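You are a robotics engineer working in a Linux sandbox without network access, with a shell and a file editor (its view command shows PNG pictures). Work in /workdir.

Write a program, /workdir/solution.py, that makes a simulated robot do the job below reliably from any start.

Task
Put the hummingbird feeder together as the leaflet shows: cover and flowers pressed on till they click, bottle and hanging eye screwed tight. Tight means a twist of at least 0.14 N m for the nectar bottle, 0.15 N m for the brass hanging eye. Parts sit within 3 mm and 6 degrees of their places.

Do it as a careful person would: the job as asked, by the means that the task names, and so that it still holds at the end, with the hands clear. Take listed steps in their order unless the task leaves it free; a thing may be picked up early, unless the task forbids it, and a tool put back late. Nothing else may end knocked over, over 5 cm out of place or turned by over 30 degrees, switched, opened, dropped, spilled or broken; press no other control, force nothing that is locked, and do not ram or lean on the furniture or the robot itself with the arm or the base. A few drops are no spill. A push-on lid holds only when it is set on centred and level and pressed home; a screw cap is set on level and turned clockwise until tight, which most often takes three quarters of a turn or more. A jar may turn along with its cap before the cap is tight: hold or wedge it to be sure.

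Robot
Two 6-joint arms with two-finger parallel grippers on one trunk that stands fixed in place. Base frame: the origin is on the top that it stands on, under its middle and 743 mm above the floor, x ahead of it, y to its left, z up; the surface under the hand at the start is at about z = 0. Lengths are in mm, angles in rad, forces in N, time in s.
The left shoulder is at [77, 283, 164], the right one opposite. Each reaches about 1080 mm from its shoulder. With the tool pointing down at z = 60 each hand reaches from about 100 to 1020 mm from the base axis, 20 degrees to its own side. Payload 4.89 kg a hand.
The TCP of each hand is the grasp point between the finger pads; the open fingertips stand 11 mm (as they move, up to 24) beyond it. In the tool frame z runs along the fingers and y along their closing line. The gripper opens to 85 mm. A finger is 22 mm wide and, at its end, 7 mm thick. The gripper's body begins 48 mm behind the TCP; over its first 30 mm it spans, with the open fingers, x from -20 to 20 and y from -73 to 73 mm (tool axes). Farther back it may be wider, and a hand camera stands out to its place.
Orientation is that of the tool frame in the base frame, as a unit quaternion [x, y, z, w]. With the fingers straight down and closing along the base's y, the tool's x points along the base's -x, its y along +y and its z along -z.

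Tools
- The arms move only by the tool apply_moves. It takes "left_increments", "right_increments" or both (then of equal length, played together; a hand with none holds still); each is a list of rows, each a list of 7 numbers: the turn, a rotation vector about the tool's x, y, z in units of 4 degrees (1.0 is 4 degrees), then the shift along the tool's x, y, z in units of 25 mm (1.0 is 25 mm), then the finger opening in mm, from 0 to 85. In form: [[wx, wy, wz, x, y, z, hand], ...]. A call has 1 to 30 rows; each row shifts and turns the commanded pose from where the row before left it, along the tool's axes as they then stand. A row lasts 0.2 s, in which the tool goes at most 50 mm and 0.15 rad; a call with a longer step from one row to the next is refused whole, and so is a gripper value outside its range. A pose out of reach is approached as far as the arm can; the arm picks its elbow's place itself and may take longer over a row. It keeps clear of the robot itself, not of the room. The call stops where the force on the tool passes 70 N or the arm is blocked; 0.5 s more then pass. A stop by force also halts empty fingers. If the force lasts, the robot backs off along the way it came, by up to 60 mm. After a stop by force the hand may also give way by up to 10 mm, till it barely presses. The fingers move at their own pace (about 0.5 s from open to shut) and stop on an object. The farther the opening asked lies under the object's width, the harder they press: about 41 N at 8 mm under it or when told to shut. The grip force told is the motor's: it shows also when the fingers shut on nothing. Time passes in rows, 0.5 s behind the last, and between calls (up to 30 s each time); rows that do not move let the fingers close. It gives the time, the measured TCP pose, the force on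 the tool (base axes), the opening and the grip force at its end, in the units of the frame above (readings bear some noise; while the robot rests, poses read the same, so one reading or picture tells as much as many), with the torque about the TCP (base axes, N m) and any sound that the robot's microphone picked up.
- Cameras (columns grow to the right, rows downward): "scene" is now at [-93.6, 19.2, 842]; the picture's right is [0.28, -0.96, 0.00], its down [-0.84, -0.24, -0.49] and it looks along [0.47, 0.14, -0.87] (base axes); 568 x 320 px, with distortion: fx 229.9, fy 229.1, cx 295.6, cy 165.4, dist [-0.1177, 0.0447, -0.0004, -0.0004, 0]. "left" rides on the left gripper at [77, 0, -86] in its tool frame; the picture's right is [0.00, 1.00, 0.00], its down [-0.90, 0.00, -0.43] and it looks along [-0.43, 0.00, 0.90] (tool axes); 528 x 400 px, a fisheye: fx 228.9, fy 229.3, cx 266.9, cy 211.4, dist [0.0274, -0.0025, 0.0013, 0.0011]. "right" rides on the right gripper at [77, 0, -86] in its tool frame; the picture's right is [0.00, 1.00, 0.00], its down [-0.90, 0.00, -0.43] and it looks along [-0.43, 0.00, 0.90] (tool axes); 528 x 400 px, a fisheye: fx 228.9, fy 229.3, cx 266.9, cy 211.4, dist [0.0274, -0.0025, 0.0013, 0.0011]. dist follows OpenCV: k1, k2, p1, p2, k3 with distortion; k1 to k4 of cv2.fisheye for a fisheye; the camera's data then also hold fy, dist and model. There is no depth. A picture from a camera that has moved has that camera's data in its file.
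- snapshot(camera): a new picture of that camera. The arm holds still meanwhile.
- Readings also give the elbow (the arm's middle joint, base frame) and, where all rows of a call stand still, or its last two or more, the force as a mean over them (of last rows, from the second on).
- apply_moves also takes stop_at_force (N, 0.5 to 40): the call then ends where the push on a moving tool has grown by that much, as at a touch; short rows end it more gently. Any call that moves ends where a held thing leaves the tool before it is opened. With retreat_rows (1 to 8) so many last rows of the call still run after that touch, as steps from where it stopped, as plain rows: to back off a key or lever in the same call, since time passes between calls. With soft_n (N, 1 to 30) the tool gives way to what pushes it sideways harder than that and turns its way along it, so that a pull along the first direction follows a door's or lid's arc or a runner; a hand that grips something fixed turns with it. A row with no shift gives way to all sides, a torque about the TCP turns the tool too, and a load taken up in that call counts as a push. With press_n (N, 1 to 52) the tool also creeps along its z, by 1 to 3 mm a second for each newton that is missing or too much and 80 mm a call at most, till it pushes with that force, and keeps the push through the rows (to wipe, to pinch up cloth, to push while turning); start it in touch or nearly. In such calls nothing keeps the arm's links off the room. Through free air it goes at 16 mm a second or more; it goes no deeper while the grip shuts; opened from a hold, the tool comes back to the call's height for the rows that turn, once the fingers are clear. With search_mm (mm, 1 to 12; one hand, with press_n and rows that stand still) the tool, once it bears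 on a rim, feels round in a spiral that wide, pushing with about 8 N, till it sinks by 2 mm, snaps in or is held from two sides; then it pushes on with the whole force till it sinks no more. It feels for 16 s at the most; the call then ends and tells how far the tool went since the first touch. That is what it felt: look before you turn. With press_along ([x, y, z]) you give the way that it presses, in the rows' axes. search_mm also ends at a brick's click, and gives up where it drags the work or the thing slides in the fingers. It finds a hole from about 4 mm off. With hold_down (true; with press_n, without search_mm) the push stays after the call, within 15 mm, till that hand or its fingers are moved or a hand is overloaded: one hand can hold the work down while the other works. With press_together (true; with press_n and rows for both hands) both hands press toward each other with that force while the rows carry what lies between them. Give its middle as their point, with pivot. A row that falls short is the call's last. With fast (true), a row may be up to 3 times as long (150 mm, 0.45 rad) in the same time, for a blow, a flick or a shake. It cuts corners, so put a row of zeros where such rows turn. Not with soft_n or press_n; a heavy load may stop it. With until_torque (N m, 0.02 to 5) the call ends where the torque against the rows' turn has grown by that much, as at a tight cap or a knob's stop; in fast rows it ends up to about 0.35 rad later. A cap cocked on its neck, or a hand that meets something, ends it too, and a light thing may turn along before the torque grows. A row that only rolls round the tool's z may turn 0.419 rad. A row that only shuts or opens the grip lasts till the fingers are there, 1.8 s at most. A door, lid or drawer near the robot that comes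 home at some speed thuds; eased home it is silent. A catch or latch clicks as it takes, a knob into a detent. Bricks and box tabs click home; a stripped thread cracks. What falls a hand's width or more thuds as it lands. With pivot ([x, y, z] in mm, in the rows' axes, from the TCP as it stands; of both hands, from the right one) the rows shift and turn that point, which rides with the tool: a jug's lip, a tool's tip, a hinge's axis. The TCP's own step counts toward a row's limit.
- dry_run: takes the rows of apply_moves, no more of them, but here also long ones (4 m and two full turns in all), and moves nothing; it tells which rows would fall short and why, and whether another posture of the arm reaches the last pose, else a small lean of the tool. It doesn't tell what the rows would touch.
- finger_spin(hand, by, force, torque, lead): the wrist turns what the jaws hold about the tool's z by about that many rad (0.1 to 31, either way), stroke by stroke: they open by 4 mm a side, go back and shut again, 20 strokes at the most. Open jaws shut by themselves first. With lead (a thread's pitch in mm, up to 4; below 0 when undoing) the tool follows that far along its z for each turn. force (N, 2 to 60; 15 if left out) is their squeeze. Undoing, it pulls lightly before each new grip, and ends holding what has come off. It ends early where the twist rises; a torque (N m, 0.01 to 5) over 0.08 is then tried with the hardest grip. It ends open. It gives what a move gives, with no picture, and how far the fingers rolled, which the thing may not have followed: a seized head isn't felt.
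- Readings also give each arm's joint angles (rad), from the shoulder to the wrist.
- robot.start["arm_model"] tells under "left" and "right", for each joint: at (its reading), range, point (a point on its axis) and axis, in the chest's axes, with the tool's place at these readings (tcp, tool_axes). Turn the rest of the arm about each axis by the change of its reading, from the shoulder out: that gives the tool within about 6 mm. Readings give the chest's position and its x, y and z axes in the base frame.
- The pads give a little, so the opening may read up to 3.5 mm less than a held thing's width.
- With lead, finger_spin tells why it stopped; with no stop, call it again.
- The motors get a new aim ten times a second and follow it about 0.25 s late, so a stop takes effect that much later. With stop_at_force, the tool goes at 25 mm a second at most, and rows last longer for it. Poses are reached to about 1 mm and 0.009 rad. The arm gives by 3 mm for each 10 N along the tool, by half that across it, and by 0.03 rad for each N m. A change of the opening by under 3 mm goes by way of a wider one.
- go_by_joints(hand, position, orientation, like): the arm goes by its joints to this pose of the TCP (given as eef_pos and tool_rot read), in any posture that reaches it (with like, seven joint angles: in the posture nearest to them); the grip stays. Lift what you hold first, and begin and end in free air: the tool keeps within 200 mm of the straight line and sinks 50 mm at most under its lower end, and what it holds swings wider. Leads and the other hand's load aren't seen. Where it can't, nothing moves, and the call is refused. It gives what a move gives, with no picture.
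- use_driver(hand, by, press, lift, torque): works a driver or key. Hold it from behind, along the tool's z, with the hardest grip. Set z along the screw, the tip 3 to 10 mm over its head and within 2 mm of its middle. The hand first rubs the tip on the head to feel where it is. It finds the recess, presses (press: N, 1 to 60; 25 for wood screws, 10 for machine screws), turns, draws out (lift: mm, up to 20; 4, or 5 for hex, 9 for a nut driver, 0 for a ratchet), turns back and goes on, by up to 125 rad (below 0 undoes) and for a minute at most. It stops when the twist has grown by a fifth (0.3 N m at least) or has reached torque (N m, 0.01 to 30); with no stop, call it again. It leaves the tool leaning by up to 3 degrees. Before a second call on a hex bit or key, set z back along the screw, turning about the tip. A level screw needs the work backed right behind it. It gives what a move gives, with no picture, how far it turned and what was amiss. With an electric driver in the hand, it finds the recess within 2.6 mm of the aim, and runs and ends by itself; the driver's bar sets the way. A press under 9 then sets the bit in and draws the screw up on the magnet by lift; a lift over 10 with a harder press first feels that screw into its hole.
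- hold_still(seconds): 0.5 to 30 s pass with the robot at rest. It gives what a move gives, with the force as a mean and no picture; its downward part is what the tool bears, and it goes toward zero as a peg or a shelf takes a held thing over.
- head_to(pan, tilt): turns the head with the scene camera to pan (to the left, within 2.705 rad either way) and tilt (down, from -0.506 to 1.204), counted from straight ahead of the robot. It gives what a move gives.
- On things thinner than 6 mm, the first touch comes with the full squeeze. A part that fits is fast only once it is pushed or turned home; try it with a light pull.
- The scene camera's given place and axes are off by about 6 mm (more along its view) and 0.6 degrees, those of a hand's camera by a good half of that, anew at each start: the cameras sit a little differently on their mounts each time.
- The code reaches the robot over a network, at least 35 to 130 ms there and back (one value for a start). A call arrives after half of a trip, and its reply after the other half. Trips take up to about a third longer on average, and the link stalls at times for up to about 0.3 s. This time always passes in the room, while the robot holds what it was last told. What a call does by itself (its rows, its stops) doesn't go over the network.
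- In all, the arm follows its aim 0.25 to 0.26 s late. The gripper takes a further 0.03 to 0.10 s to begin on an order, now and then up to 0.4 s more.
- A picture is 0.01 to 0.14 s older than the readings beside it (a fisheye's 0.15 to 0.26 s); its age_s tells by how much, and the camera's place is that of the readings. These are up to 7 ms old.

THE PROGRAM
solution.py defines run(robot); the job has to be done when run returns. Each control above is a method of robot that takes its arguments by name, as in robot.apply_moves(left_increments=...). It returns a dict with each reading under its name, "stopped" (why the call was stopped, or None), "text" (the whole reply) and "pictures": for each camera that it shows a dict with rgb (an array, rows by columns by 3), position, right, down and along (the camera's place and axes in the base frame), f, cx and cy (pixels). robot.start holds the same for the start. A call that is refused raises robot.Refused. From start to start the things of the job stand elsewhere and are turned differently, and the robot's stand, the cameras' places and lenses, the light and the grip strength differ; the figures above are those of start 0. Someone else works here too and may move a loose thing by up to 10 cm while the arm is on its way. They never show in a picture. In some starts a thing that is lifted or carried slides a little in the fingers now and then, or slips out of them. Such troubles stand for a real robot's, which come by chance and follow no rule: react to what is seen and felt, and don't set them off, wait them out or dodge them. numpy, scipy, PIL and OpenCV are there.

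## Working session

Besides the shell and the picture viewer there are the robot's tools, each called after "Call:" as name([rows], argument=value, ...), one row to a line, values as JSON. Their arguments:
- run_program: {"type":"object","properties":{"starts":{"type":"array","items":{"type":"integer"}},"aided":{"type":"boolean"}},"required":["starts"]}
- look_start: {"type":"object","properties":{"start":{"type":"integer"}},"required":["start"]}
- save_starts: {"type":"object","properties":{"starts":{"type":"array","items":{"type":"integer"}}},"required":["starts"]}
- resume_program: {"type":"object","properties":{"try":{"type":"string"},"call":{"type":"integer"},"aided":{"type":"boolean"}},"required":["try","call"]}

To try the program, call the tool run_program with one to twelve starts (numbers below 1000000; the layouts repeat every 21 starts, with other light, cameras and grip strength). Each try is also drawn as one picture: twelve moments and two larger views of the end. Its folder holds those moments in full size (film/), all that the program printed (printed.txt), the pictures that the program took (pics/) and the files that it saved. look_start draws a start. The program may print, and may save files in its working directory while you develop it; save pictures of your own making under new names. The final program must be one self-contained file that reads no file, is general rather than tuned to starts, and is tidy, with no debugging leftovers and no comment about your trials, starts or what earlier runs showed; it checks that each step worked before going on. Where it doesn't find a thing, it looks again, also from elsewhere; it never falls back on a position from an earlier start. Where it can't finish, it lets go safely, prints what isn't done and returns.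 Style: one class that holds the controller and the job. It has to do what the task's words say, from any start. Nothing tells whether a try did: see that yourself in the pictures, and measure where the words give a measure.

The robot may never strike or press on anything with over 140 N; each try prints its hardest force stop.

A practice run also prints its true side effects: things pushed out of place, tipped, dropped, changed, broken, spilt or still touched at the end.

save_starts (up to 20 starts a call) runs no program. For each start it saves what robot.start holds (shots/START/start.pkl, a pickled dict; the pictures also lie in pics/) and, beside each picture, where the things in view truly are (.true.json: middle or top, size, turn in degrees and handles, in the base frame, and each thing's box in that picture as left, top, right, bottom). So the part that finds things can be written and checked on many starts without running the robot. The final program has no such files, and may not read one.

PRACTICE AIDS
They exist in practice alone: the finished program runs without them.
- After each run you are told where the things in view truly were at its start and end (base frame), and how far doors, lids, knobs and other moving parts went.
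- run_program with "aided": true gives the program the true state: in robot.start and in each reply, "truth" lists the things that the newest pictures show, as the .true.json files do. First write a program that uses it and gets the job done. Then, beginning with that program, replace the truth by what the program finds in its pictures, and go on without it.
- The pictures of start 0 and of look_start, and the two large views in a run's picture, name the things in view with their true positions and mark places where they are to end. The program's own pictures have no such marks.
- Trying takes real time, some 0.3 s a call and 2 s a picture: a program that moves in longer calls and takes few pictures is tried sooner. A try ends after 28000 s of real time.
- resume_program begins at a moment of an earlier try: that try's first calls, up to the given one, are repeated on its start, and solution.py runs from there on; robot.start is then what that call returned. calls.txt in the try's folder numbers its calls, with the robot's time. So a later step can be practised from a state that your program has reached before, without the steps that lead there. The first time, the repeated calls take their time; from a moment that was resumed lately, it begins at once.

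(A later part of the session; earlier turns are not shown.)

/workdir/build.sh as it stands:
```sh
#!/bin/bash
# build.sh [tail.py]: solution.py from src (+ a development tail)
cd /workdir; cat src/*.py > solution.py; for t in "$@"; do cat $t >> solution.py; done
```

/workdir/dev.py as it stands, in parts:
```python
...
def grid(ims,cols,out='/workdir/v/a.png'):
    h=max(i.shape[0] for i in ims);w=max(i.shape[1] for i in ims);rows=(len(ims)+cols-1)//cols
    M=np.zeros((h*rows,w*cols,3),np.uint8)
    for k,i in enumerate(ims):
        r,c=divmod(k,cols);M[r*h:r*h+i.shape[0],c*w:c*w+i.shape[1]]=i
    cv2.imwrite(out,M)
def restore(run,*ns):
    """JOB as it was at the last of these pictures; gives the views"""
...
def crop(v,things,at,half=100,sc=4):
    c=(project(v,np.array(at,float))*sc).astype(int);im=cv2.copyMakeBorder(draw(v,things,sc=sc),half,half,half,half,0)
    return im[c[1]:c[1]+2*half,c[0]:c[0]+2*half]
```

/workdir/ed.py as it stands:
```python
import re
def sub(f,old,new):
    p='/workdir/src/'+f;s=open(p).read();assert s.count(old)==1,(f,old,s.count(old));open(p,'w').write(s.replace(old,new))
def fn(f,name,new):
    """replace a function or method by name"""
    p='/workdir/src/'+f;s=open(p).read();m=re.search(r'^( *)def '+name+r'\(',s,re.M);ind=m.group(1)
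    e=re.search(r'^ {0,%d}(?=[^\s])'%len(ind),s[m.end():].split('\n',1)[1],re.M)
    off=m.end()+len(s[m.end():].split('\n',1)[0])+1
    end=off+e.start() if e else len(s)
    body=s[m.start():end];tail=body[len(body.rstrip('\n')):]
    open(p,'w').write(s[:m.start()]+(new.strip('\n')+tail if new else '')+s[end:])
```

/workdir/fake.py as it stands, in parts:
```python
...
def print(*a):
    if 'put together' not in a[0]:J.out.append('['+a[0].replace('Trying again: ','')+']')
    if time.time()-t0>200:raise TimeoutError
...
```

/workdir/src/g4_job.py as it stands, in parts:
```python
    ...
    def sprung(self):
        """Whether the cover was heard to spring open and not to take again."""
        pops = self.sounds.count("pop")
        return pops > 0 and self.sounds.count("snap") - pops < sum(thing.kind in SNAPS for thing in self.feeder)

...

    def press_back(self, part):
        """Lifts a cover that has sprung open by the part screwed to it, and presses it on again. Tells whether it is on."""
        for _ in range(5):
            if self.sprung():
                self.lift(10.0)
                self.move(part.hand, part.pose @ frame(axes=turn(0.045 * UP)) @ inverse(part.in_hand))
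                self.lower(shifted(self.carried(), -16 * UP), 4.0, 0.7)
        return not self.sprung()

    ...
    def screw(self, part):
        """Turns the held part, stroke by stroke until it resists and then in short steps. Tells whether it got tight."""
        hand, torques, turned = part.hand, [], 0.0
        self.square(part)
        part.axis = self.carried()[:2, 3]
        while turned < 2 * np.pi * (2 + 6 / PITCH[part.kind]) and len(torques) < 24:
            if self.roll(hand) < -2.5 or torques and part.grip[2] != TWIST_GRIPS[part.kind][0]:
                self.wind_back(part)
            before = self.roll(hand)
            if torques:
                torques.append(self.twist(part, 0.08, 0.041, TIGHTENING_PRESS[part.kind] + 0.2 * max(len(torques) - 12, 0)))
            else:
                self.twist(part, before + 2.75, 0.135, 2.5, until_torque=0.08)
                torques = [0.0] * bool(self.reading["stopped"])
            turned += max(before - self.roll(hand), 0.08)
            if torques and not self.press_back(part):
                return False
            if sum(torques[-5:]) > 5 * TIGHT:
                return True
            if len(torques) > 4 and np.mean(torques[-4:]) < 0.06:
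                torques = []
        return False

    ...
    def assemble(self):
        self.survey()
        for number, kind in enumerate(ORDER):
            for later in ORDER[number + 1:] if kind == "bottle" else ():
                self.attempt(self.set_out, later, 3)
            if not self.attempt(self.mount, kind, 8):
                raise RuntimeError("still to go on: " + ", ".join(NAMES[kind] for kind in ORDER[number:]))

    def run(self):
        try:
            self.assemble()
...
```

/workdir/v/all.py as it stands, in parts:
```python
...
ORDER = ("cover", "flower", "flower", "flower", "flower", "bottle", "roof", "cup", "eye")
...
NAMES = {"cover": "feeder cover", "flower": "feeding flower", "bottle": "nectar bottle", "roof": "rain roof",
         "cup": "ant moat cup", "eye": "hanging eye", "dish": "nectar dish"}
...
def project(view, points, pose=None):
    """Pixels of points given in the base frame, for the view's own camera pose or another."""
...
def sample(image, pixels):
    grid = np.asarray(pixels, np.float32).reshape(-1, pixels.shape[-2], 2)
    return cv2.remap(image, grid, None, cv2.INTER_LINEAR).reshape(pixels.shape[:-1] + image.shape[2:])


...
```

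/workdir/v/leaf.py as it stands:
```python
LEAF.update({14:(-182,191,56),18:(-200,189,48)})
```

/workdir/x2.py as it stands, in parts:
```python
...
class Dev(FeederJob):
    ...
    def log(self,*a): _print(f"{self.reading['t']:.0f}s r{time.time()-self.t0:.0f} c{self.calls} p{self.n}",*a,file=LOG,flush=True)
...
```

```bash
cd /workdir
cat > /tmp/p.py <<'E'
exec(open('/workdir/ed.py').read())
fn('g4_job.py','press_back','')
sub('g4_job.py','''            if torques and not self.press_back(part):
                return False
''','')
sub('g4_job.py','''join(NAMES[kind] for kind in ORDER[number:]))
''','''join(NAMES[kind] for kind in ORDER[number:]))
        if self.sprung():
            raise RuntimeError("all parts are on, but a snap joint has sprung open")
''')
sub('g4_job.py','''Whether the cover was heard''','''Whether a snap joint was heard''')
E
python3 /tmp/p.py; sed -n '1,/GRIP bottle/p' runs/032_start45/log.txt | cut -c1-150;  sed -n '/Trying again: the nectar/,/GRIP bottle/p' runs/032_start45/log.txt | cut -c1-150; sed -n 96,112p src/g4_job.py
```

```text
48s r76 c23 p10 SURVEY [] cov(131,230) dis(331,32) blo(309,-186) roo(296,530) lea(617,313 y-97) cup(244,350) flo(369,162) bot(223,-196) flo(172,43) ey
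68s r90 c26 p11  feeder True (330.9 33.1) moved1.6 err(0.9 1.1 -0.0) t0 dyaw0
74s r94 c28 p12  feeder True (330.4 28.9) moved4.3 err(0.4 -3.1 -0.0) t0 dyaw0
78s r98 c30 p13  feeder True (328.6 31.0) moved2.8 err(-1.4 -1.0 0.0) t0 dyaw0
82s r102 c32 p14  feeder True (329.5 34.3) moved3.4 err(-0.5 2.3 0.0) t0 dyaw-0
82s r103 c32 p14 CAL right (1.9 0.3 5.1) (-4.5 -2.2 0.5) err(0.5 0.0 -0.0) t0 dyaw-0
92s r109 c35 p15  rec cover 1 True (136.4 232.0 0.0) tilt0 moved2.1 err(0.4 1.0 -0.6) t0 dyaw1
99s r115 c39 p16  rec cover 2 True (136.5 232.1 0.0) tilt0 moved0.1 err(0.5 1.1 -0.6) t0 dyaw0
108s r120 c44 p16 GRIP cover right w40.1 lean0 roll0.1 (0.0 0.0 15.9)
111s r123 c45 p16 STOP stopped in row 8 (right hand): the held thing left the tool; the commanded pose is now the measured one
Trying again: the feeder cover slipped out of the fingers
116s r128 c49 p17  rec cover 1 True (132.2 232.5 0.0) tilt0 moved4.9 err(0.2 0.5 -0.6) t0 dyaw0
119s r131 c51 p18  rec cover 2 True (132.4 232.9 0.0) tilt0 moved0.5 err(0.4 0.9 -0.6) t0 dyaw0
127s r136 c55 p18 GRIP cover right w39.6 lean0 roll0.1 (-0.2 0.0 16.4)
132s r143 c58 p19  held cover shift (0.4 -0.1 0.5) deg (-0.1 -0.6 0.1) err(0.7 0.6 -0.6) t0 dyaw-0
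132s r143 c58 p19  feeder True (331.2 32.6) moved0.9 err(1.2 0.6 -0.0) t0 dyaw0
136s r145 c59 p19 FEEL cover (331.2 32.6 23.0)
141s r150 c61 p19   low f4.0 (331.3 32.8 23.9)  (-0.6 -0.3 2.0)
143s r152 c62 p19 HEARD ['snap']
143s r152 c62 p19   low f4.0 (331.1 32.5 22.6) stop (0.0 0.2 0.1)
148s r159 c66 p20  feeder True (331.5 32.0) moved0.6 err(0.5 0.0 -0.6) t0 dyaw0
148s r159 c66 p20 INSPECT cover True 0.2 err(0.5 0.0 -0.4) t0 dyaw0 [('dish', 3.0), ('cover', -87.0)]
152s r166 c68 p21  rec bottle 1 True (222.7 -192.2 0.0) tilt0 moved3.7 err(1.7 0.8 0.0) t0
156s r173 c71 p22  rec bottle 2 True (222.8 -192.1 0.0) tilt0 moved0.1 err(1.8 0.9 0.0) t0
165s r178 c75 p22 GRIP bottle right w5.6 lean0 roll-0.2 (-0.3 0.0 8.3)
Trying again: the nectar bottle slipped out of the fingers
172s r186 c80 p23  rec bottle 1 True (220.8 -197.0 0.0) tilt0 moved4.4 err(1.8 1.0 0.0) t0
175s r190 c82 p24  rec bottle 2 True (220.9 -197.1 0.0) tilt0 moved0.2 err(1.9 0.9 0.0) t0
189s r200 c86 p24 GRIP bottle right w5.7 lean0 roll-0.4 (-0.4 0.0 8.8)
                self.lower(shifted(part.pose, (home + 5 - part.pose[2, 3]) * UP), 2.5, 2.0)
            self.lower(shifted(part.pose, (home - 6 - part.pose[2, 3]) * UP), force, 0.5)
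            if part.kind not in SNAPS or self.clicked(part) and part.pose[2, 3] < home + 2.5:
                return
            self.lift(1.0)

    def twist(self, part, angle, step, press, **options):
        """Turns the held part clockwise about the thread's axis while pressing on it. Gives the torque against that."""
        pose = self.carried()
        angles = yaw_of(pose) - np.linspace(0, angle, int(angle / step) + 2)[1:31]
        poses = [frame([*part.axis, pose[2, 3]], turn(UP * each)) @ inverse(part.in_hand) for each in angles]
        self.play(part.hand, poses, press_n=press, **options)
        self.carried()
        return self.reading[part.hand + "_ft_torque"][2]

    def wind_back(self, part):
        """Lets go of a part that is being screwed on, turns the wrist back and takes the grip that is best for turning."""
```

```bash
cd /workdir && ./build.sh && export OMP_NUM_THREADS=1 && timeout 500 python3 fake.py 57 51 68 | cut -c1-400; ./build.sh x2.py; python3 -c "import solution"; rm -f log.txt; cat > sm.sh <<'E'
#!/bin/bash
# sm.sh NNN: compact summary of the dev logs of a run_program call
for d in /workdir/runs/$1*; do echo "== $d"; python3 - $d <<'P'
import sys,re
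out=[];taps=0;T=[]
for l in open(sys.argv[1]+'/log.txt'):
    l=l.rstrip();m=re.match(r'(\d+)s r\d+ c\d+ p(\d+) +(.*)',l)
    if not m:out.append('  !! '+l);continue
    t,p,s=m.groups();w=s.split()
    if w[0]=='low':taps+=1
    elif w[0]=='tw' and w[1]=='0.08':T.append(w[3][2:]+'/'+re.findall(r'([-\d.]+)\)',s)[-1])
    elif w[0]=='GRIP':out.append(f'{t}s p{p} {w[1]} {w[2][0]} {w[3]} {w[4]}');taps=0
    elif w[0]=='held':out[-1]+=' held'+re.sub(r'held \w+ shift ','',s).replace(' deg ','')
    elif w[0]=='PUT':out[-1]+=' '+s
    elif w[0]=='HEARD':out[-1]+=' '+w[1]
    elif w[0]=='INSPECT':out[-1]+=f' lows{taps} {" ".join(T)} -> {w[2]} {w[3]} @{t}';T=[]
    elif w[0] in('NOTE','STOP','DRY'):out.append(f'  {t}s p{p} '+s[:130])
    elif w[0]=='SURVEY':out.append(f'{t}s p{p} '+s[:s.index(']')+1])
    elif w[0]=='CAL':out.append(f'{t}s p{p} '+s)
    elif w[0] in('rec','feeder'):
        mv=float(re.search(r'moved([\d.]+)',s).group(1));e=re.search(r'err\((.*?)\)',s)
        if mv>15 or 'False' in s or (e and max(abs(float(x)) for x in e.group(1).split()[:2])>3.5):out.append(f'  {t}s p{p} '+s[:110])
print('\n'.join(out))
P
done
E
chmod +x sm.sh
```

```text
57 t605 cpu8 coR flR flR ~fl(555,196) flR flR eyR34 >(370,-161) ~bo(440,-1) boR roR cuR eyR
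51 t700 cpu16 coR ~fl(457,292) flR ~fl(483,232) flR flR flL25 >(481,-7) flR cuR23 >(481,-7) boR ~ro(188,674) roL ~cu(552,17) cuR eyR
68 t705 cpu19 coR flR flR flR flR cuR23 >(267,377) eyR23 >(458,47) boR ~ro(346,541) roL ~cu(336,401) cuR ~ey(385,61) eyR
```

Call:
run_program(starts=[57,51,68], aided=true)

```text
start 57: the program ran to its end; ended at 694 s after 361 calls; force stops 0; side effects: none; picture: runs/033_start57/film.png
truly, at the start (base frame, mm): nectar dish middle [260.0, 30.0, 15.0], turned 142.0 degrees; copper rain roof middle [-163.0, -289.0, 18.0], turned 141.0 degrees; ant moat cup middle [233.0, -179.0, 14.0], turned 33.0 degrees; feeder cover middle [78.0, -121.0, 14.0], turned 45.0 degrees; feeding flower middle [525.0, 138.0, 10.0], turned 14.0 degrees; feeding flower middle [319.0, 206.0, 10.0], turned 98.0 degrees; feeding flower middle [361.0, 251.0, 10.0], turned 118.0 degrees; feeding flower middle [298.0, 274.0, 10.0], turned 75.0 degrees; nectar bottle middle [422.0, -68.0, 96.0], turned 32.0 degrees; brass hanging eye middle [107.0, -11.0, 23.0], turned 148.0 degrees; drying block middle [407.0, 189.0, 10.0], turned 44.0 degrees
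truly, at the end (base frame, mm): nectar dish middle [264.0, 32.0, 15.0], turned 120.0 degrees; copper rain roof middle [264.0, 31.0, 174.0], turned 79.0 degrees; ant moat cup middle [264.0, 31.0, 205.0], turned 62.0 degrees; feeder cover middle [264.0, 31.0, 37.0], turned 30.0 degrees; feeding flower middle [287.0, -8.0, 36.0], turned -46.0 degrees; feeding flower middle [241.0, 71.0, 36.0], turned 38.0 degrees; feeding flower middle [304.0, 54.0, 36.0], turned 58.0 degrees; feeding flower middle [224.0, 9.0, 36.0], turned 45.0 degrees; nectar bottle middle [264.0, 31.0, 130.0], turned 174.0 degrees; brass hanging eye middle [264.0, 32.0, 242.0], turned 167.0 degrees
The feeder is put together.

start 51: the program ran to its end; ended at 775 s after 380 calls; force stops 0; side effects: none; picture: runs/033_start51/film.png
truly, at the start (base frame, mm): nectar dish middle [325.0, 149.0, 15.0], turned -90.0 degrees; copper rain roof middle [282.0, 643.0, 18.0], turned -118.0 degrees; ant moat cup middle [183.0, 326.0, 14.0], turned -9.0 degrees; feeder cover middle [378.0, 377.0, 14.0], turned 21.0 degrees; feeding flower middle [456.0, 205.0, 10.0], turned 180.0 degrees; feeding flower middle [402.0, -63.0, 10.0], turned 172.0 degrees; feeding flower middle [343.0, -187.0, 9.0], turned 136.0 degrees; feeding flower middle [197.0, 101.0, 10.0], turned 136.0 degrees; nectar bottle middle [122.0, -124.0, 96.0], turned -145.0 degrees; brass hanging eye middle [181.0, 211.0, 23.0], turned 10.0 degrees; leaflet middle [625.0, 382.0, 133.0], turned -93.0 degrees; drying block middle [305.0, -65.0, 10.0], turned -90.0 degrees
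truly, at the end (base frame, mm): nectar dish middle [322.0, 154.0, 15.0], turned -137.0 degrees; copper rain roof middle [322.0, 154.0, 174.0], turned 118.0 degrees; ant moat cup middle [322.0, 154.0, 205.0], turned -42.0 degrees; feeder cover middle [322.0, 154.0, 37.0], turned -47.0 degrees; feeding flower middle [353.0, 120.0, 36.0], turned 133.0 degrees; feeding flower middle [288.0, 123.0, 36.0], turned 141.0 degrees; feeding flower middle [291.0, 188.0, 36.0], turned 143.0 degrees; feeding flower middle [356.0, 185.0, 36.0], turned 74.0 degrees; nectar bottle middle [322.0, 154.0, 130.0], turned -43.0 degrees; brass hanging eye middle [322.0, 154.0, 242.0], turned 152.0 degrees
The feeder is put together.

start 68: the program ran to its end; ended at 916 s after 355 calls; force stops 0; side effects: none; picture: runs/033_start68/film.png
truly, at the start (base frame, mm): nectar dish middle [267.0, 157.0, 15.0], turned -70.0 degrees; copper rain roof middle [366.0, 587.0, 18.0], turned -82.0 degrees; ant moat cup middle [200.0, 427.0, 14.0], turned -177.0 degrees; feeder cover middle [363.0, 381.0, 14.0], turned 28.0 degrees; feeding flower middle [411.0, -116.0, 10.0], turned 7.0 degrees; feeding flower middle [187.0, -75.0, 10.0], turned -118.0 degrees; feeding flower middle [338.0, -182.0, 10.0], turned -173.0 degrees; feeding flower middle [226.0, -149.0, 10.0], turned -147.0 degrees; nectar bottle middle [330.0, -65.0, 102.0], turned -90.0 degrees; brass hanging eye middle [149.0, 345.0, 23.0], turned -86.0 degrees; drying block middle [305.0, -65.0, 10.0], turned -90.0 degrees
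truly, at the end (base frame, mm): nectar dish middle [267.0, 157.0, 15.0], turned -116.0 degrees; copper rain roof middle [268.0, 158.0, 174.0], turned -153.0 degrees; ant moat cup middle [267.0, 157.0, 205.0], turned 173.0 degrees; feeder cover middle [267.0, 158.0, 37.0], turned -26.0 degrees; feeding flower middle [287.0, 199.0, 36.0], turned -3.0 degrees; feeding flower middle [308.0, 138.0, 36.0], turned -159.0 degrees; feeding flower middle [247.0, 116.0, 36.0], turned 146.0 degrees; feeding flower middle [226.0, 178.0, 36.0], turned -158.0 degrees; nectar bottle middle [267.0, 158.0, 130.0], turned 13.0 degrees; brass hanging eye middle [149.0, 345.0, 23.0], turned -86.0 degrees; drying block middle [305.0, -65.0, 10.0], turned -90.0 degrees
Trying again: no room to grip the hanging eye
Trying again: no room to grip the hanging eye
Trying again: no room to grip the hanging eye
Trying again: no room to grip the hanging eye
Trying again: no room to grip the hanging eye
Trying again: no room to grip the hanging eye
Trying again: no room to grip the hanging eye
Trying again: no room to grip the hanging eye
capped
```

```bash
cd /workdir; ./sm.sh 033
```

```text
== /workdir/runs/033_start51
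51s p10 SURVEY []
  71s p11 feeder True (326.2 154.1) moved1.8 err(1.2 5.1 -0.0) t0 dyaw1
  76s p12 feeder True (320.5 147.6) moved8.6 err(-4.5 -1.4 -0.0) t0 dyaw-0
  80s p13 feeder True (329.4 146.0) moved9.0 err(4.4 -3.0 -0.0) t0 dyaw-0
  84s p14 feeder True (329.0 149.0) moved3.0 err(4.0 -0.0 -0.0) t0 dyaw1
84s p14 CAL right (0.4 2.7 10.5) (-1.7 1.7 -1.5) err(0.0 1.1 -0.0) t0 dyaw0
104s p16 cover r w38.5 lean0 held(0.3 0.1 0.6)(0.1 -0.4 -0.2) err(0.1 0.5 -0.3) t0 dyaw0 ['snap'] lows2  -> True 0.0 @123
139s p20 flower r w27.4 lean0 held(0.2 -0.1 -0.1)(0.0 -0.2 -0.0) err(0.4 0.3 -0.2) t1 ['snap'] lows2  -> True 0.5 @161
178s p24 flower r w27.2 lean0 held(-0.0 -0.1 -0.1)(0.0 0.0 0.0) err(0.7 0.3 -0.2) t0 ['snap'] lows2  -> True 1.9 @198
216s p28 flower r w26.8 lean0 held(0.0 -0.3 -0.1)(0.0 -0.0 -0.0) err(0.1 0.6 0.0) t0 ['snap'] lows2  -> True 1.0 @237
265s p33 flower r w27.6 lean25 held(-1.3 -0.0 2.5)(-0.0 0.2 0.0) err(1.4 -1.1 -2.9) t51 PUT flower (477.9 -4.0 -0.6) tilt0
302s p36 flower r w26.7 lean0 held(0.3 -0.2 0.2)(0.0 -0.2 -0.0) err(0.5 0.8 0.1) t1 ['snap'] lows2  -> True 0.6 @324
371s p41 cup r w46.8 lean23 held(-0.2 -0.1 -0.3)(-0.1 -0.8 0.1) err(-0.2 0.4 0.7) t0 PUT cup (513.3 43.6 0.6) tilt0
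409s p44 bottle r w5.7 lean0 held(0.4 0.1 -0.5)(-0.2 -0.4 0.0) err(-0.6 -0.0 0.7) t0 lows1 .11/4.4 .14/4.7 .15/5.8 .23/4.2 .19/5.8 .27/5.1 -> True 0.0 @474
498s p50 CAL left (0.8 0.5 -2.2) (-2.5 1.9 -1.8) err(0.6 -0.0 0.0) t0 dyaw0
515s p52 roof l w25.0 lean0 held(-0.8 -0.1 0.2)(-0.1 0.2 0.0) err(0.5 -0.8 -0.3) t0 lows3  -> True -0.0 @548
569s p56 cup r w47.0 lean0 held(-0.1 -0.4 0.4)(-0.0 0.3 0.0) err(0.4 0.6 -0.5) t0 lows3  -> True 0.0 @599
631s p60 eye r w6.2 lean0 held(-0.1 -0.3 -0.3)(-0.0 0.0 0.0) err(0.1 0.3 0.6) t0 dyaw-0 lows3 .05/4.1 .08/4.6 .10/4.6 .07/3.8 .15/4.0 .17/3.0 .15/1.4 .16/2.9 .20/2.5 .27/2.9 -> True -0.3 @769
  !! The feeder is put together.
== /workdir/runs/033_start57
32s p8 SURVEY []
75s p12 CAL right (0.5 -0.2 2.7) (-4.1 -2.8 -4.0) err(-0.0 -0.5 0.0) t0 dyaw0
97s p14 cover r w40.2 lean0 held(-0.2 0.3 0.2)(0.3 -0.2 -0.0) err(-0.4 0.0 0.2) t1 dyaw1 ['snap'] lows2  -> True 0.2 @122
142s p18 flower r w26.5 lean0 held(-0.1 0.3 -0.5)(0.0 -0.2 -0.0) err(0.3 0.1 -0.2) t1 ['snap'] lows2  -> True 0.5 @162
183s p22 flower r w27.8 lean0 held(0.8 0.2 -1.1)(-0.0 0.1 0.0) err(-0.3 -0.8 0.8) t0 ['snap'] lows3  -> True 1.4 @207
223s p26 flower r w27.6 lean0 held(0.8 0.1 -1.2)(-0.0 0.1 0.0) err(-0.8 -0.0 1.0) t0 ['snap'] lows2  -> True 0.8 @243
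261s p30 flower r w27.3 lean0 held(0.1 -0.1 -0.1)(0.0 -0.1 -0.0) err(0.7 0.0 0.3) t0 ['snap'] lows2  -> True 0.8 @282
302s p34 eye r w6.2 lean34 held(-0.4 0.3 -0.7)(-0.2 0.2 -0.0) err(-0.1 -0.1 0.8) t0 dyaw0 PUT eye (373.2 -160.0 0.6) tilt0
337s p37 bottle r w5.7 lean0 held(0.5 0.3 -0.1)(-0.1 -0.7 -0.0) err(0.2 -0.6 -0.0) t0 lows2 .12/4.3 .20/4.9 .19/5.9 .25/6.0 .26/5.5 -> True 0.3 @411
432s p41 roof r w25.7 lean0 held(-0.3 -0.1 -0.2)(0.2 0.1 0.0) err(0.5 0.5 -0.6) t0 lows4  -> True 0.3 @476
493s p45 cup r w48.0 lean0 held(-0.2 0.2 0.1)(0.1 -0.1 -0.0) err(0.3 -0.4 -0.3) t0 lows3  -> True -0.2 @522
546s p49 eye r w6.1 lean0 held(0.8 0.3 -1.7)(-0.2 0.4 -0.1) err(0.7 0.1 1.5) t0 dyaw0 lows5 .07/3.9 .08/3.2 .13/3.4 .16/2.7 .22/5.4 .20/3.9 .24/3.6 -> True 0.1 @688
  !! The feeder is put together.
== /workdir/runs/033_start68
224s p24 SURVEY ['eye']
  263s p25 feeder True (270.7 157.7) moved6.3 err(3.7 0.7 0.0) t0 dyaw2
282s p28 CAL right (-0.9 0.5 11.8) (-1.3 0.0 1.0) err(0.6 0.9 -0.0) t0 dyaw0
  291s p29 rec cover 1 True (367.7 379.3 -0.0) tilt0 moved8.4 err(4.7 -1.7 -0.6) t0 dyaw5
302s p30 cover r w38.7 lean0 held(0.1 -0.1 -0.0)(0.0 -0.4 -0.2) err(0.9 0.4 -0.2) t0 dyaw1 ['snap'] lows2  -> True 0.3 @324
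341s p34 flower r w27.7 lean0 held(1.0 -0.1 -1.0)(0.0 0.1 -0.0) err(0.9 0.8 0.5) t0 ['snap'] lows2  -> True 0.7 @365
389s p38 flower r w27.8 lean0 held(1.1 -0.2 -1.0)(0.0 0.1 -0.0) err(0.1 0.3 0.7) t0 ['snap'] lows2  -> True 1.8 @416
437s p42 flower r w27.7 lean0 held(-1.1 -0.2 0.7)(-0.0 -0.0 0.0) err(2.0 1.2 -1.0) t0 ['snap'] lows2  -> True 1.6 @462
484s p46 flower r w27.1 lean0 held(-0.2 -0.3 -0.6)(0.0 -0.1 0.0) err(1.0 1.4 0.4) t1 ['snap'] lows3  -> True 1.1 @516
542s p51 cup r w46.7 lean23 held(-0.4 -0.1 -0.3)(-0.1 -0.7 0.0) err(0.1 0.6 0.1) t0 PUT cup (266.2 376.6 0.7) tilt0
588s p54 bottle r w5.4 lean0 held(1.4 0.1 18.4)(0.0 0.4 0.0) err(0.9 -0.1 0.2) t0 lows1 .06/4.0 .16/3.6 .20/3.8 .22/5.3 .25/5.5 .23/3.9 -> True 0.4 @664
  673s p57 feeder True (272.1 151.9) moved7.6 err(5.1 -6.1 -0.6) t0 dyaw1 rod(271.7 152.0)
  678s p58 feeder True (259.1 158.0) moved14.4 err(-7.9 0.0 -0.6) t0 dyaw0 rod(259.0 158.2)
  683s p59 feeder True (263.9 163.9) moved7.6 err(-3.1 5.9 -0.6) t0 dyaw0 rod(264.0 163.9)
  687s p60 feeder True (274.3 164.0) moved10.3 err(7.3 6.0 -0.6) t0 dyaw0 rod(274.3 163.7)
687s p60 CAL left (1.8 4.5 0.3) (-3.6 1.1 1.3) err(1.2 1.0 -0.0) t0 dyaw-0
710s p62 roof l w25.6 lean0 held(0.3 0.4 0.3)(-0.2 0.1 0.0) err(1.3 0.0 0.1) t0 lows3  -> True 0.3 @744
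778s p66 cup r w46.4 lean0 held(-0.4 -0.2 0.1)(0.0 0.4 0.0) err(0.6 0.6 -0.0) t0 lows3  -> True -0.1 @806
856s p78 SURVEY []
  !! Trying again: no room to grip the hanging eye
  !! Trying again: no room to grip the hanging eye
  !! Trying again: no room to grip the hanging eye
  !! Trying again: no room to grip the hanging eye
  !! Trying again: no room to grip the hanging eye
  !! Trying again: no room to grip the hanging eye
  !! Trying again: no room to grip the hanging eye
  !! Trying again: no room to grip the hanging eye
```

```bash
cd /workdir; cat src/e_vision.py | sed -n 60,197p; for s in 51 57 68; do tail -3 runs/033_start$s/log.txt | head -1 | cut -c1-60; done; grep -n "SURVEY\|rec eye" runs/033_start68/log.txt | cut -c1-220 | head -8
```

```text
    return framed & ~behind_fingers(view, points) & ~hidden(points, camera, things)


def window(view, kind, pose):
    """The colours round a thing's place in a picture, enlarged or shrunk to a handy size."""
    middle, radius = middle_of(kind, pose), extent(kind)[1]
    if tilt_of(pose) > 0.3:
        middle = patch_of(kind, pose)
    distance = np.linalg.norm(middle - view["pose"][:3, 3])
    zoom = 20 / (view["focal"][0] * radius / distance)
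    corner = project(view, middle) - 40 / zoom
    pixels = np.stack(np.meshgrid(np.arange(80), np.arange(80)), -1) / zoom + corner
    free = uncovered(view, pixels, distance)
    colours = {colour: free * sample(evidence(view, colour), pixels) for colour in dict(solids(kind))}
    return dict(view=view, corner=corner, zoom=zoom, colours=colours, any=np.max(list(colours.values()), axis=0),
                free=free, weight=min(1.0, 12 * radius / distance))


def likeness(windows, kind, pose, doubt=0.0):
    """Overlap of a thing's outline with its colours, averaged over the views in which it shows."""
    total, weights, clouds = 0.0, doubt + 1e-6, solids(kind)
    points = apply(pose, np.vstack([cloud for _, cloud in clouds]))
    for part in windows:
        pixels = np.round((project(part["view"], points) - part["corner"]) * part["zoom"] * 16).astype(np.int32)
        mask, first, colours = np.zeros((80, 80), np.uint8), 0, list(part["colours"])
        for colour, cloud in clouds:
            cv2.fillConvexPoly(mask, cv2.convexHull(pixels[first:first + len(cloud)]), 1 + colours.index(colour), shift=4)
            first += len(cloud)
        around = (cv2.dilate(mask, np.ones((9, 9), np.uint8)) > 0) & (mask == 0)
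        area = part["free"][mask > 0].sum()
        inside = sum(part["colours"][colour][mask == 1 + number].sum() for number, colour in enumerate(colours))
        weight = part["weight"] * area / max(np.count_nonzero(mask), 1)
        total += weight * (inside / (area + 1e-6) - part["any"][around].sum() / (part["free"][around].sum() + 1))
        weights += weight
    return total / weights


def climb(score, start, steps, halvings=3):
    """Pattern search for a peak of the score. Gives its height and its place."""
    place, steps = np.array(start, float), np.diag(steps)
    best = score(place)
    for _ in range(halvings + 1):
        for _ in range(6):
            before = best
            for step in steps:
                for trial in (place + step, place - step):
                    value = score(trial)
                    if value > best:
                        best, place = value, trial
                        break
            if best == before:
                break
        steps = steps / 2
    return best, place


def blobs(view, colour, height, smallest, largest):
    """Places at this height of the patches of a colour whose thickness is right, as radii in mm."""
    depth = cv2.GaussianBlur(cv2.distanceTransform((evidence(view, colour) > 0.3).astype(np.uint8), cv2.DIST_L2, 3), (0, 0), 0.8)
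    rows, columns = np.nonzero((depth >= cv2.dilate(depth, np.ones((7, 7), np.uint8))) & (depth > 0.55))
    points = at_height(view, np.column_stack([columns, rows]), height)
    radius = depth[rows, columns] * np.linalg.norm(points - view["pose"][:3, 3], axis=1) / view["focal"][0]
    return points[(radius > smallest) & (radius < largest) & (np.hypot(points[:, 0] - 200, points[:, 1] - 100) < 720)]


def patch_of(kind, pose):
    """The middle of the coloured patch that a thing is found by."""
    return apply(pose, SHAPES[kind]["blob"][1] * UP)


def resting(kind, place, tilt, bearing, floor=0.0):
    """Pose of a thing that rests on the floor with its patch over this place and its axis tipped towards a bearing."""
    axes = turn(UP * bearing) @ turn([0, tilt, 0]) @ turn(UP * np.pi / 2)
    lowest = min((cloud @ axes[2]).min() for _, cloud in solids(kind))
    return frame([*(place[:2] - axes[:2, 2] * SHAPES[kind]["blob"][1]), floor - lowest], axes)


def candidates(kind, views, things, tilt=0.0, floor=0.0, wanted=lambda place: True):
    """Wanted places where the views agree on a thing of this kind at this tilt, the likeliest first, as (score, pose)."""
    colour, _, radius = SHAPES[kind]["blob"]
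    height, seeds = patch_of(kind, resting(kind, UP, tilt, 0.0, floor))[2], []
    for seed in np.vstack([blobs(view, colour, height, 0.25 * radius, 1.7 * radius) for view in views]):
        if all(np.linalg.norm(seed - other) > 0.6 * radius for other in seeds) and wanted(seed):
            seeds.append(seed)
    sideways = 0 < tilt < 3
    bearings = np.arange(8) * np.pi / (4 if sideways else 8) if sideways or kind in ("block", "eye") else [0.0]
    sights = np.array([in_sight(view, np.reshape(seeds, (-1, 3)), things) for view in views]).T if seeds else []
    starts = []
    for seed, sight in zip(seeds, sights):
        windows = [window(view, kind, resting(kind, seed, tilt, 0.0, floor)) for view, shows in zip(views, sight) if shows]
        doubt = 0.5 * np.mean([part["weight"] for part in windows] or [1]) * (len(views) > 2)
        scores = [likeness(windows, kind, resting(kind, seed, tilt, bearing, floor), doubt) for bearing in bearings]
        starts += [(scores[k], windows, doubt, [*seed[:2], bearings[k]]) for k in np.argsort(scores)[::-1][:1 + 3 * sideways]]
    found, free = [], 2 + (len(bearings) > 1)
    for _, windows, doubt, start in sorted(starts, key=lambda start: -start[0])[:4 if radius > 30 else 10]:
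        def pose_at(place):
            return resting(kind, place, tilt, [*place, 0.0][2], floor)
        score, place = climb(lambda place: likeness(windows, kind, pose_at(place), doubt), start[:free],
                             [0.3 * radius, 0.3 * radius, 0.3][:free])
        found.append((score, pose_at(place)))
    kept = []
    for score, pose in sorted(found, key=lambda entry: -entry[0]):
        if all(np.linalg.norm(patch_of(kind, pose) - patch_of(kind, other)) > 1.5 * radius for _, other in kept):
            kept.append((score, pose))
    return kept


def find_leaflet(views, in_front):
    """The share of the leaflet's drawings that agrees with the views, and its pose, which leaves these points in front."""
    flat = np.array(SPOTS + BLANKS, float)
    face = np.column_stack([flat[:, 0], LEAFLET_SLOPE * flat[:, 1] - LEAFLET[1], flat[:, 1]])
    maps = [{colour: cv2.GaussianBlur(evidence(view, colour), (0, 0), 1.5) for colour in ("ink", "green")} for view in views]

    def score(places):
        places = np.reshape(places, (-1, 3))
        across, back = heading(places[:, 2])[:, None], heading(places[:, 2] + np.pi / 2)[:, None]
        points = (places * [1, 1, 0])[:, None] + face[:, :1] * across + face[:, 1:2] * back + face[:, 2:] * UP
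        total, seen = np.zeros((2,) + points.shape[:2])
        for view, colours in zip(views, maps):
            pixels = project(view, points)
            facing = unit(view["pose"][:3, 3] - points[:, 1]) * (LEAFLET_SLOPE * UP - back[:, 0])
            shows = uncovered(view, pixels, np.linalg.norm(points - view["pose"][:3, 3], axis=-1))
            shows *= facing.sum(1, keepdims=True) > 0.25
            value = sample(colours["ink"], pixels)
            value[:, 0] = sample(colours["green"], pixels[:, :1])[:, 0]
            total, seen = total + shows * value, seen + shows
        share = total / (seen + 0.3)
        behind = (((in_front - places[:, None]) * back).sum(-1) > -40).any(1)
        return share[:, :len(SPOTS)].mean(1) - 1.5 * share[:, len(SPOTS):].mean(1) - behind

    disc = face[1]
    anchors = np.vstack([blobs(view, "ink", disc[2], 10, 40) for view in views] + [np.zeros((1, 3))])
    yaws = np.arange(72) * np.pi / 36
    offsets = disc[0] * heading(yaws) + disc[1] * heading(yaws + np.pi / 2)
    places = ((anchors[:, None] - offsets) * [1, 1, 0] + yaws[:, None] * UP).reshape(-1, 3)
    best, place = max((climb(lambda place: score(place)[0], start, [6, 6, 0.04], 2)
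                       for start in places[np.argsort(-score(places))[:3]]), key=lambda entry: entry[0])
    return best, frame([*place[:2], 0], turn(UP * place[2]))
769s r913 c378 p62  feeder True (322.1 153.8) moved0.3 err(0
688s r825 c359 p51  feeder True (264.7 30.8) moved1.6 err(0.
Trying again: no room to grip the hanging eye
1:224s r487 c55 p24 SURVEY ['eye'] dis(266,162) blo(305,-64) roo(362,591) cov(362,382) lea(629,483 y-91) bot(328,-65) cup(196,425) flo(185,-76) flo(411,-117) flo(224,-152) flo(338,-186)
119:856s r1170 c336 p78 SURVEY [] dis(268,158) cov(268,158) flo(288,200) flo(227,177) flo(249,116) flo(310,138) bot(268,158) roo(268,158) cup(268,158) lea(629,483 y-91) blo(308,-63) eye(150,345)
120:886s r1195 c341 p79  rec eye 1 True (149.0 346.2 0.0) tilt0 moved1.1 err(0.0 1.2 -0.7) t0 dyaw3
122:891s r1204 c343 p80  rec eye 1 True (149.0 346.0 0.0) tilt0 moved0.2 err(-0.0 1.0 -0.7) t0 dyaw3
124:895s r1212 c345 p81  rec eye 1 True (149.0 346.5 0.0) tilt0 moved0.5 err(0.0 1.5 -0.7) t0 dyaw3
126:900s r1220 c347 p82  rec eye 1 True (149.3 345.9 -0.0) tilt0 moved0.6 err(0.3 0.9 -0.7) t0 dyaw3
128:904s r1227 c349 p83  rec eye 1 True (149.0 346.1 0.0) tilt0 moved0.3 err(0.0 1.1 -0.7) t0 dyaw3
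130:908s r1234 c351 p84  rec eye 1 True (149.4 345.6 0.0) tilt0 moved0.6 err(0.4 0.6 -0.7) t0 dyaw3
```

```bash
cd /workdir && cat > t29.py <<'E'
from dev import *
ims=[]
for n in list(range(1,25))+list(range(68,79)):
    v,=restore('033_start68',n);at=np.array([149,345,15.])
    px=project(v,at);seen=[x for x in v['truth'] if x['kind']=='eye']
    if 0<px[0]<v['rgb'].shape[1] and 0<px[1]<v['rgb'].shape[0]:
        im=crop(v,[],at,half=80,sc=4).copy();cv2.putText(im,f"{n}{v['hand'][0]} {'T' if seen else ''} f{sample(v['free'],px[None])[0]:.0f}",(2,14),0,.45,(255,255,255));ims.append(im)
grid(ims,8)
E
python3 t29.py
```

```text
Traceback (most recent call last):
  File "/workdir/t29.py", line 7, in <module>
    im=crop(v,[],at,half=80,sc=4).copy();cv2.putText(im,f"{n}{v['hand'][0]} {'T' if seen else ''} f{sample(v['free'],px[None])[0]:.0f}",(2,14),0,.45,(255,255,255));ims.append(im)
                                                              ~~~~~~~~~^^^
TypeError: 'NoneType' object is not subscriptable
```

View /workdir/v/a.png

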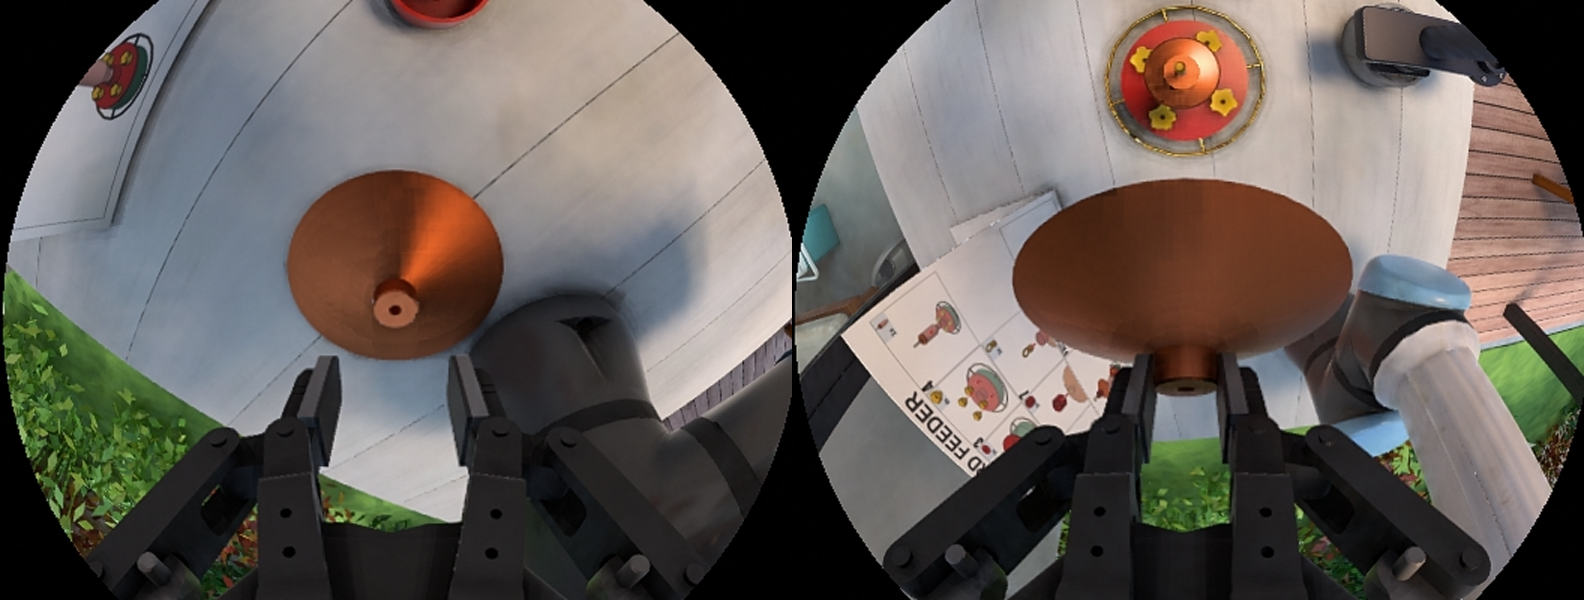

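```bash
cd /workdir && sed -i "s/ f{sample(v\['free'\],px\[None\])\[0\]:.0f}/ s{in_sight(v,at[None],[])[0]:d}/" t29.py && python3 t29.py; sed -n 1,60p src/e_vision.py
```

```text
# ---------------------------------------------------------------- finding things by colour

# Hue from, hue to (degrees), least and most saturation, with the table taken as white.
COLOURS = {"red": (-16, 11, 0.42, 2), "copper": (11, 25, 0.42, 2), "wood": (21, 35, 0.45, 2), "yellow": (35, 62, 0.4, 2),
           "brass": (34, 62, 0.36, 2), "green": (85, 190, 0.16, 2), "pink": (-70, 9, 0.14, 0.68), "ink": (-20, 30, 0.3, 2)}
# Spots (across, up) on the leaflet's face: the green dish, the big round roof, other drawings; blank paper.
SPOTS = [(-155, 185), (103, 40), (-52, 198), (52, 183), (-153, 128), (-52, 118), (-100, 52), (-100, 25), (-52, 91)]
BLANKS = [(155, 120), (0, 40), (-165, 40), (48, 35), (160, 40), (-103, 122), (0, 120), (105, 110), (112, 195), (-50, 45)]
SIGHT_STEPS = np.concatenate([np.geomspace(2, 60, 16), np.arange(75, 300, 15), np.arange(300, 800, 40)])


def develop(view):
    """Adds hue, saturation and value against the table's white, brightness against the table nearby, and edge tones."""
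    pixels = view["rgb"][::4, ::4][view["table"]] + 1.0
    plain = pixels[np.log(pixels).std(1) < 0.2]
    plain = plain[plain.mean(1) > 0.6 * np.percentile(plain.mean(1), 80)] if len(plain) > 50 else np.full((1, 3), 160.0)
    balanced = cv2.GaussianBlur(view["rgb"], (0, 0), 0.6) / np.median(plain, 0).astype(np.float32)
    _, saturation, value = view["hsv"] = cv2.split(cv2.cvtColor(balanced, cv2.COLOR_RGB2HSV))
    grey = (saturation < 0.3) * view["free"] + 1e-4
    nearby = cv2.GaussianBlur(value * grey, (0, 0), 7) / cv2.GaussianBlur(grey, (0, 0), 7)
    view["bright"] = np.clip((value / (nearby + 1e-3) - 0.7) / 0.25, 0, 1)
    view["tones"] = balanced @ np.array([[0.17, 0.17, 0.17], [1, -1, 0], [0.5, 0.5, -1]], np.float32).T
    return view


def evidence(view, colour):
    """How much each pixel looks like this colour, from 0 to 1."""
    if colour not in view:
        (hue, saturation, value), (first, last, least, most) = view["hsv"], COLOURS[colour]
        inside = (last - first) / 2 - abs(wrap(hue - (first + last) / 2, 360))
        steps = [inside / 6, (saturation - least) / (0.6 * least), (most - saturation) / 0.15, (value - 0.14) / 0.08]
        shade = {"yellow": 0.7 + 0.3 * view["bright"], "brass": 1 - 0.45 * view["bright"]}.get(colour, 1)
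        view[colour] = (np.clip(np.min(steps, axis=0) + 0.5, 0, 1) * shade * view["free"]).astype(np.float32)
    return view[colour]


def hidden(points, camera, things, slack=-0.7):
    """Which points lie behind one of these things, as seen from the camera."""
    span = camera - points
    reach = np.minimum(SIGHT_STEPS / np.linalg.norm(span, axis=-1, keepdims=True), 0.9)
    ray = points[..., None, :] + reach[..., None] * span[..., None, :]
    blocked = np.zeros(points.shape[:-1], bool)
    for thing in things:
        local = apply(inverse(thing.pose), ray)
        blocked |= (distance_to(thing.kind, local, False) < slack).any(-1)
        if thing.kind == "roof":
            low, high = local[..., 0, :], apply(inverse(thing.pose), camera)
            crossing = low + (high - low) * (low[..., 2:] / (low[..., 2:] - high[2] + 1e-9))
            blocked |= (low[..., 2] < -1) & (high[2] > 0) & (np.linalg.norm(crossing, axis=-1) < 73)
    return blocked


def in_sight(view, points, things=()):
    camera, pixels = view["pose"][:3, 3], project(view, points)
    framed = ((pixels > 3) & (pixels < np.array(view["free"].shape[::-1]) - 4)).all(-1)
    framed &= unit(points - camera) @ view["pose"][:3, 2] > (0.43 if view["hand"] else 0.5)
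    framed &= sample(view["depth"], pixels) > np.linalg.norm(points - camera, axis=-1)
    return framed & ~behind_fingers(view, points) & ~hidden(points, camera, things)Traceback (most recent call last):
  File "/workdir/t29.py", line 7, in <module>
    im=crop(v,[],at,half=80,sc=4).copy();cv2.putText(im,f"{n}{v['hand'][0]} {'T' if seen else ''} s{in_sight(v,at[None],[])[0]:d}",(2,14),0,.45,(255,255,255));ims.append(im)
                                                              ~~~~~~~~~^^^
TypeError: 'NoneType' object is not subscriptable
```

View /workdir/v/a.png

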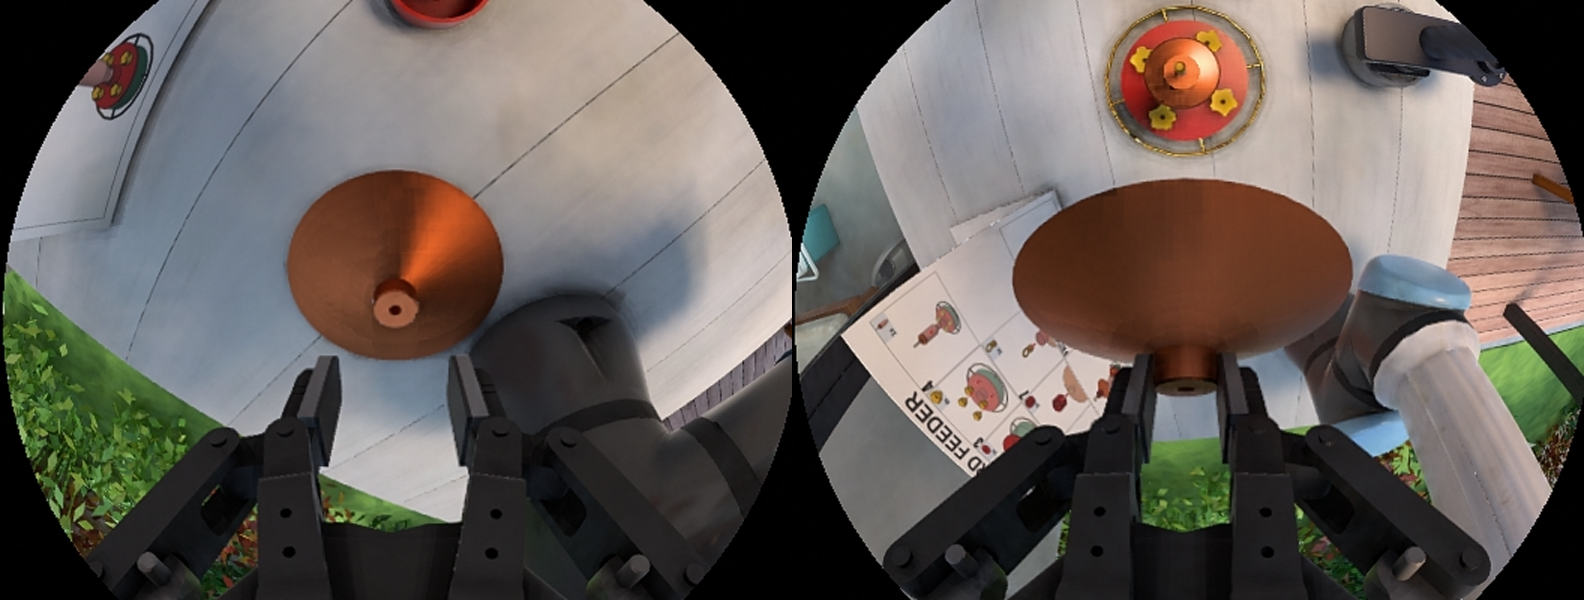

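```bash
cd /workdir && rm v/a.png; sed -i "s/{v\['hand'\]\[0\]}/{(v['hand'] or 's')[0]}/" t29.py && python3 t29.py && ls v/a.png
```

```text
v/a.png
```

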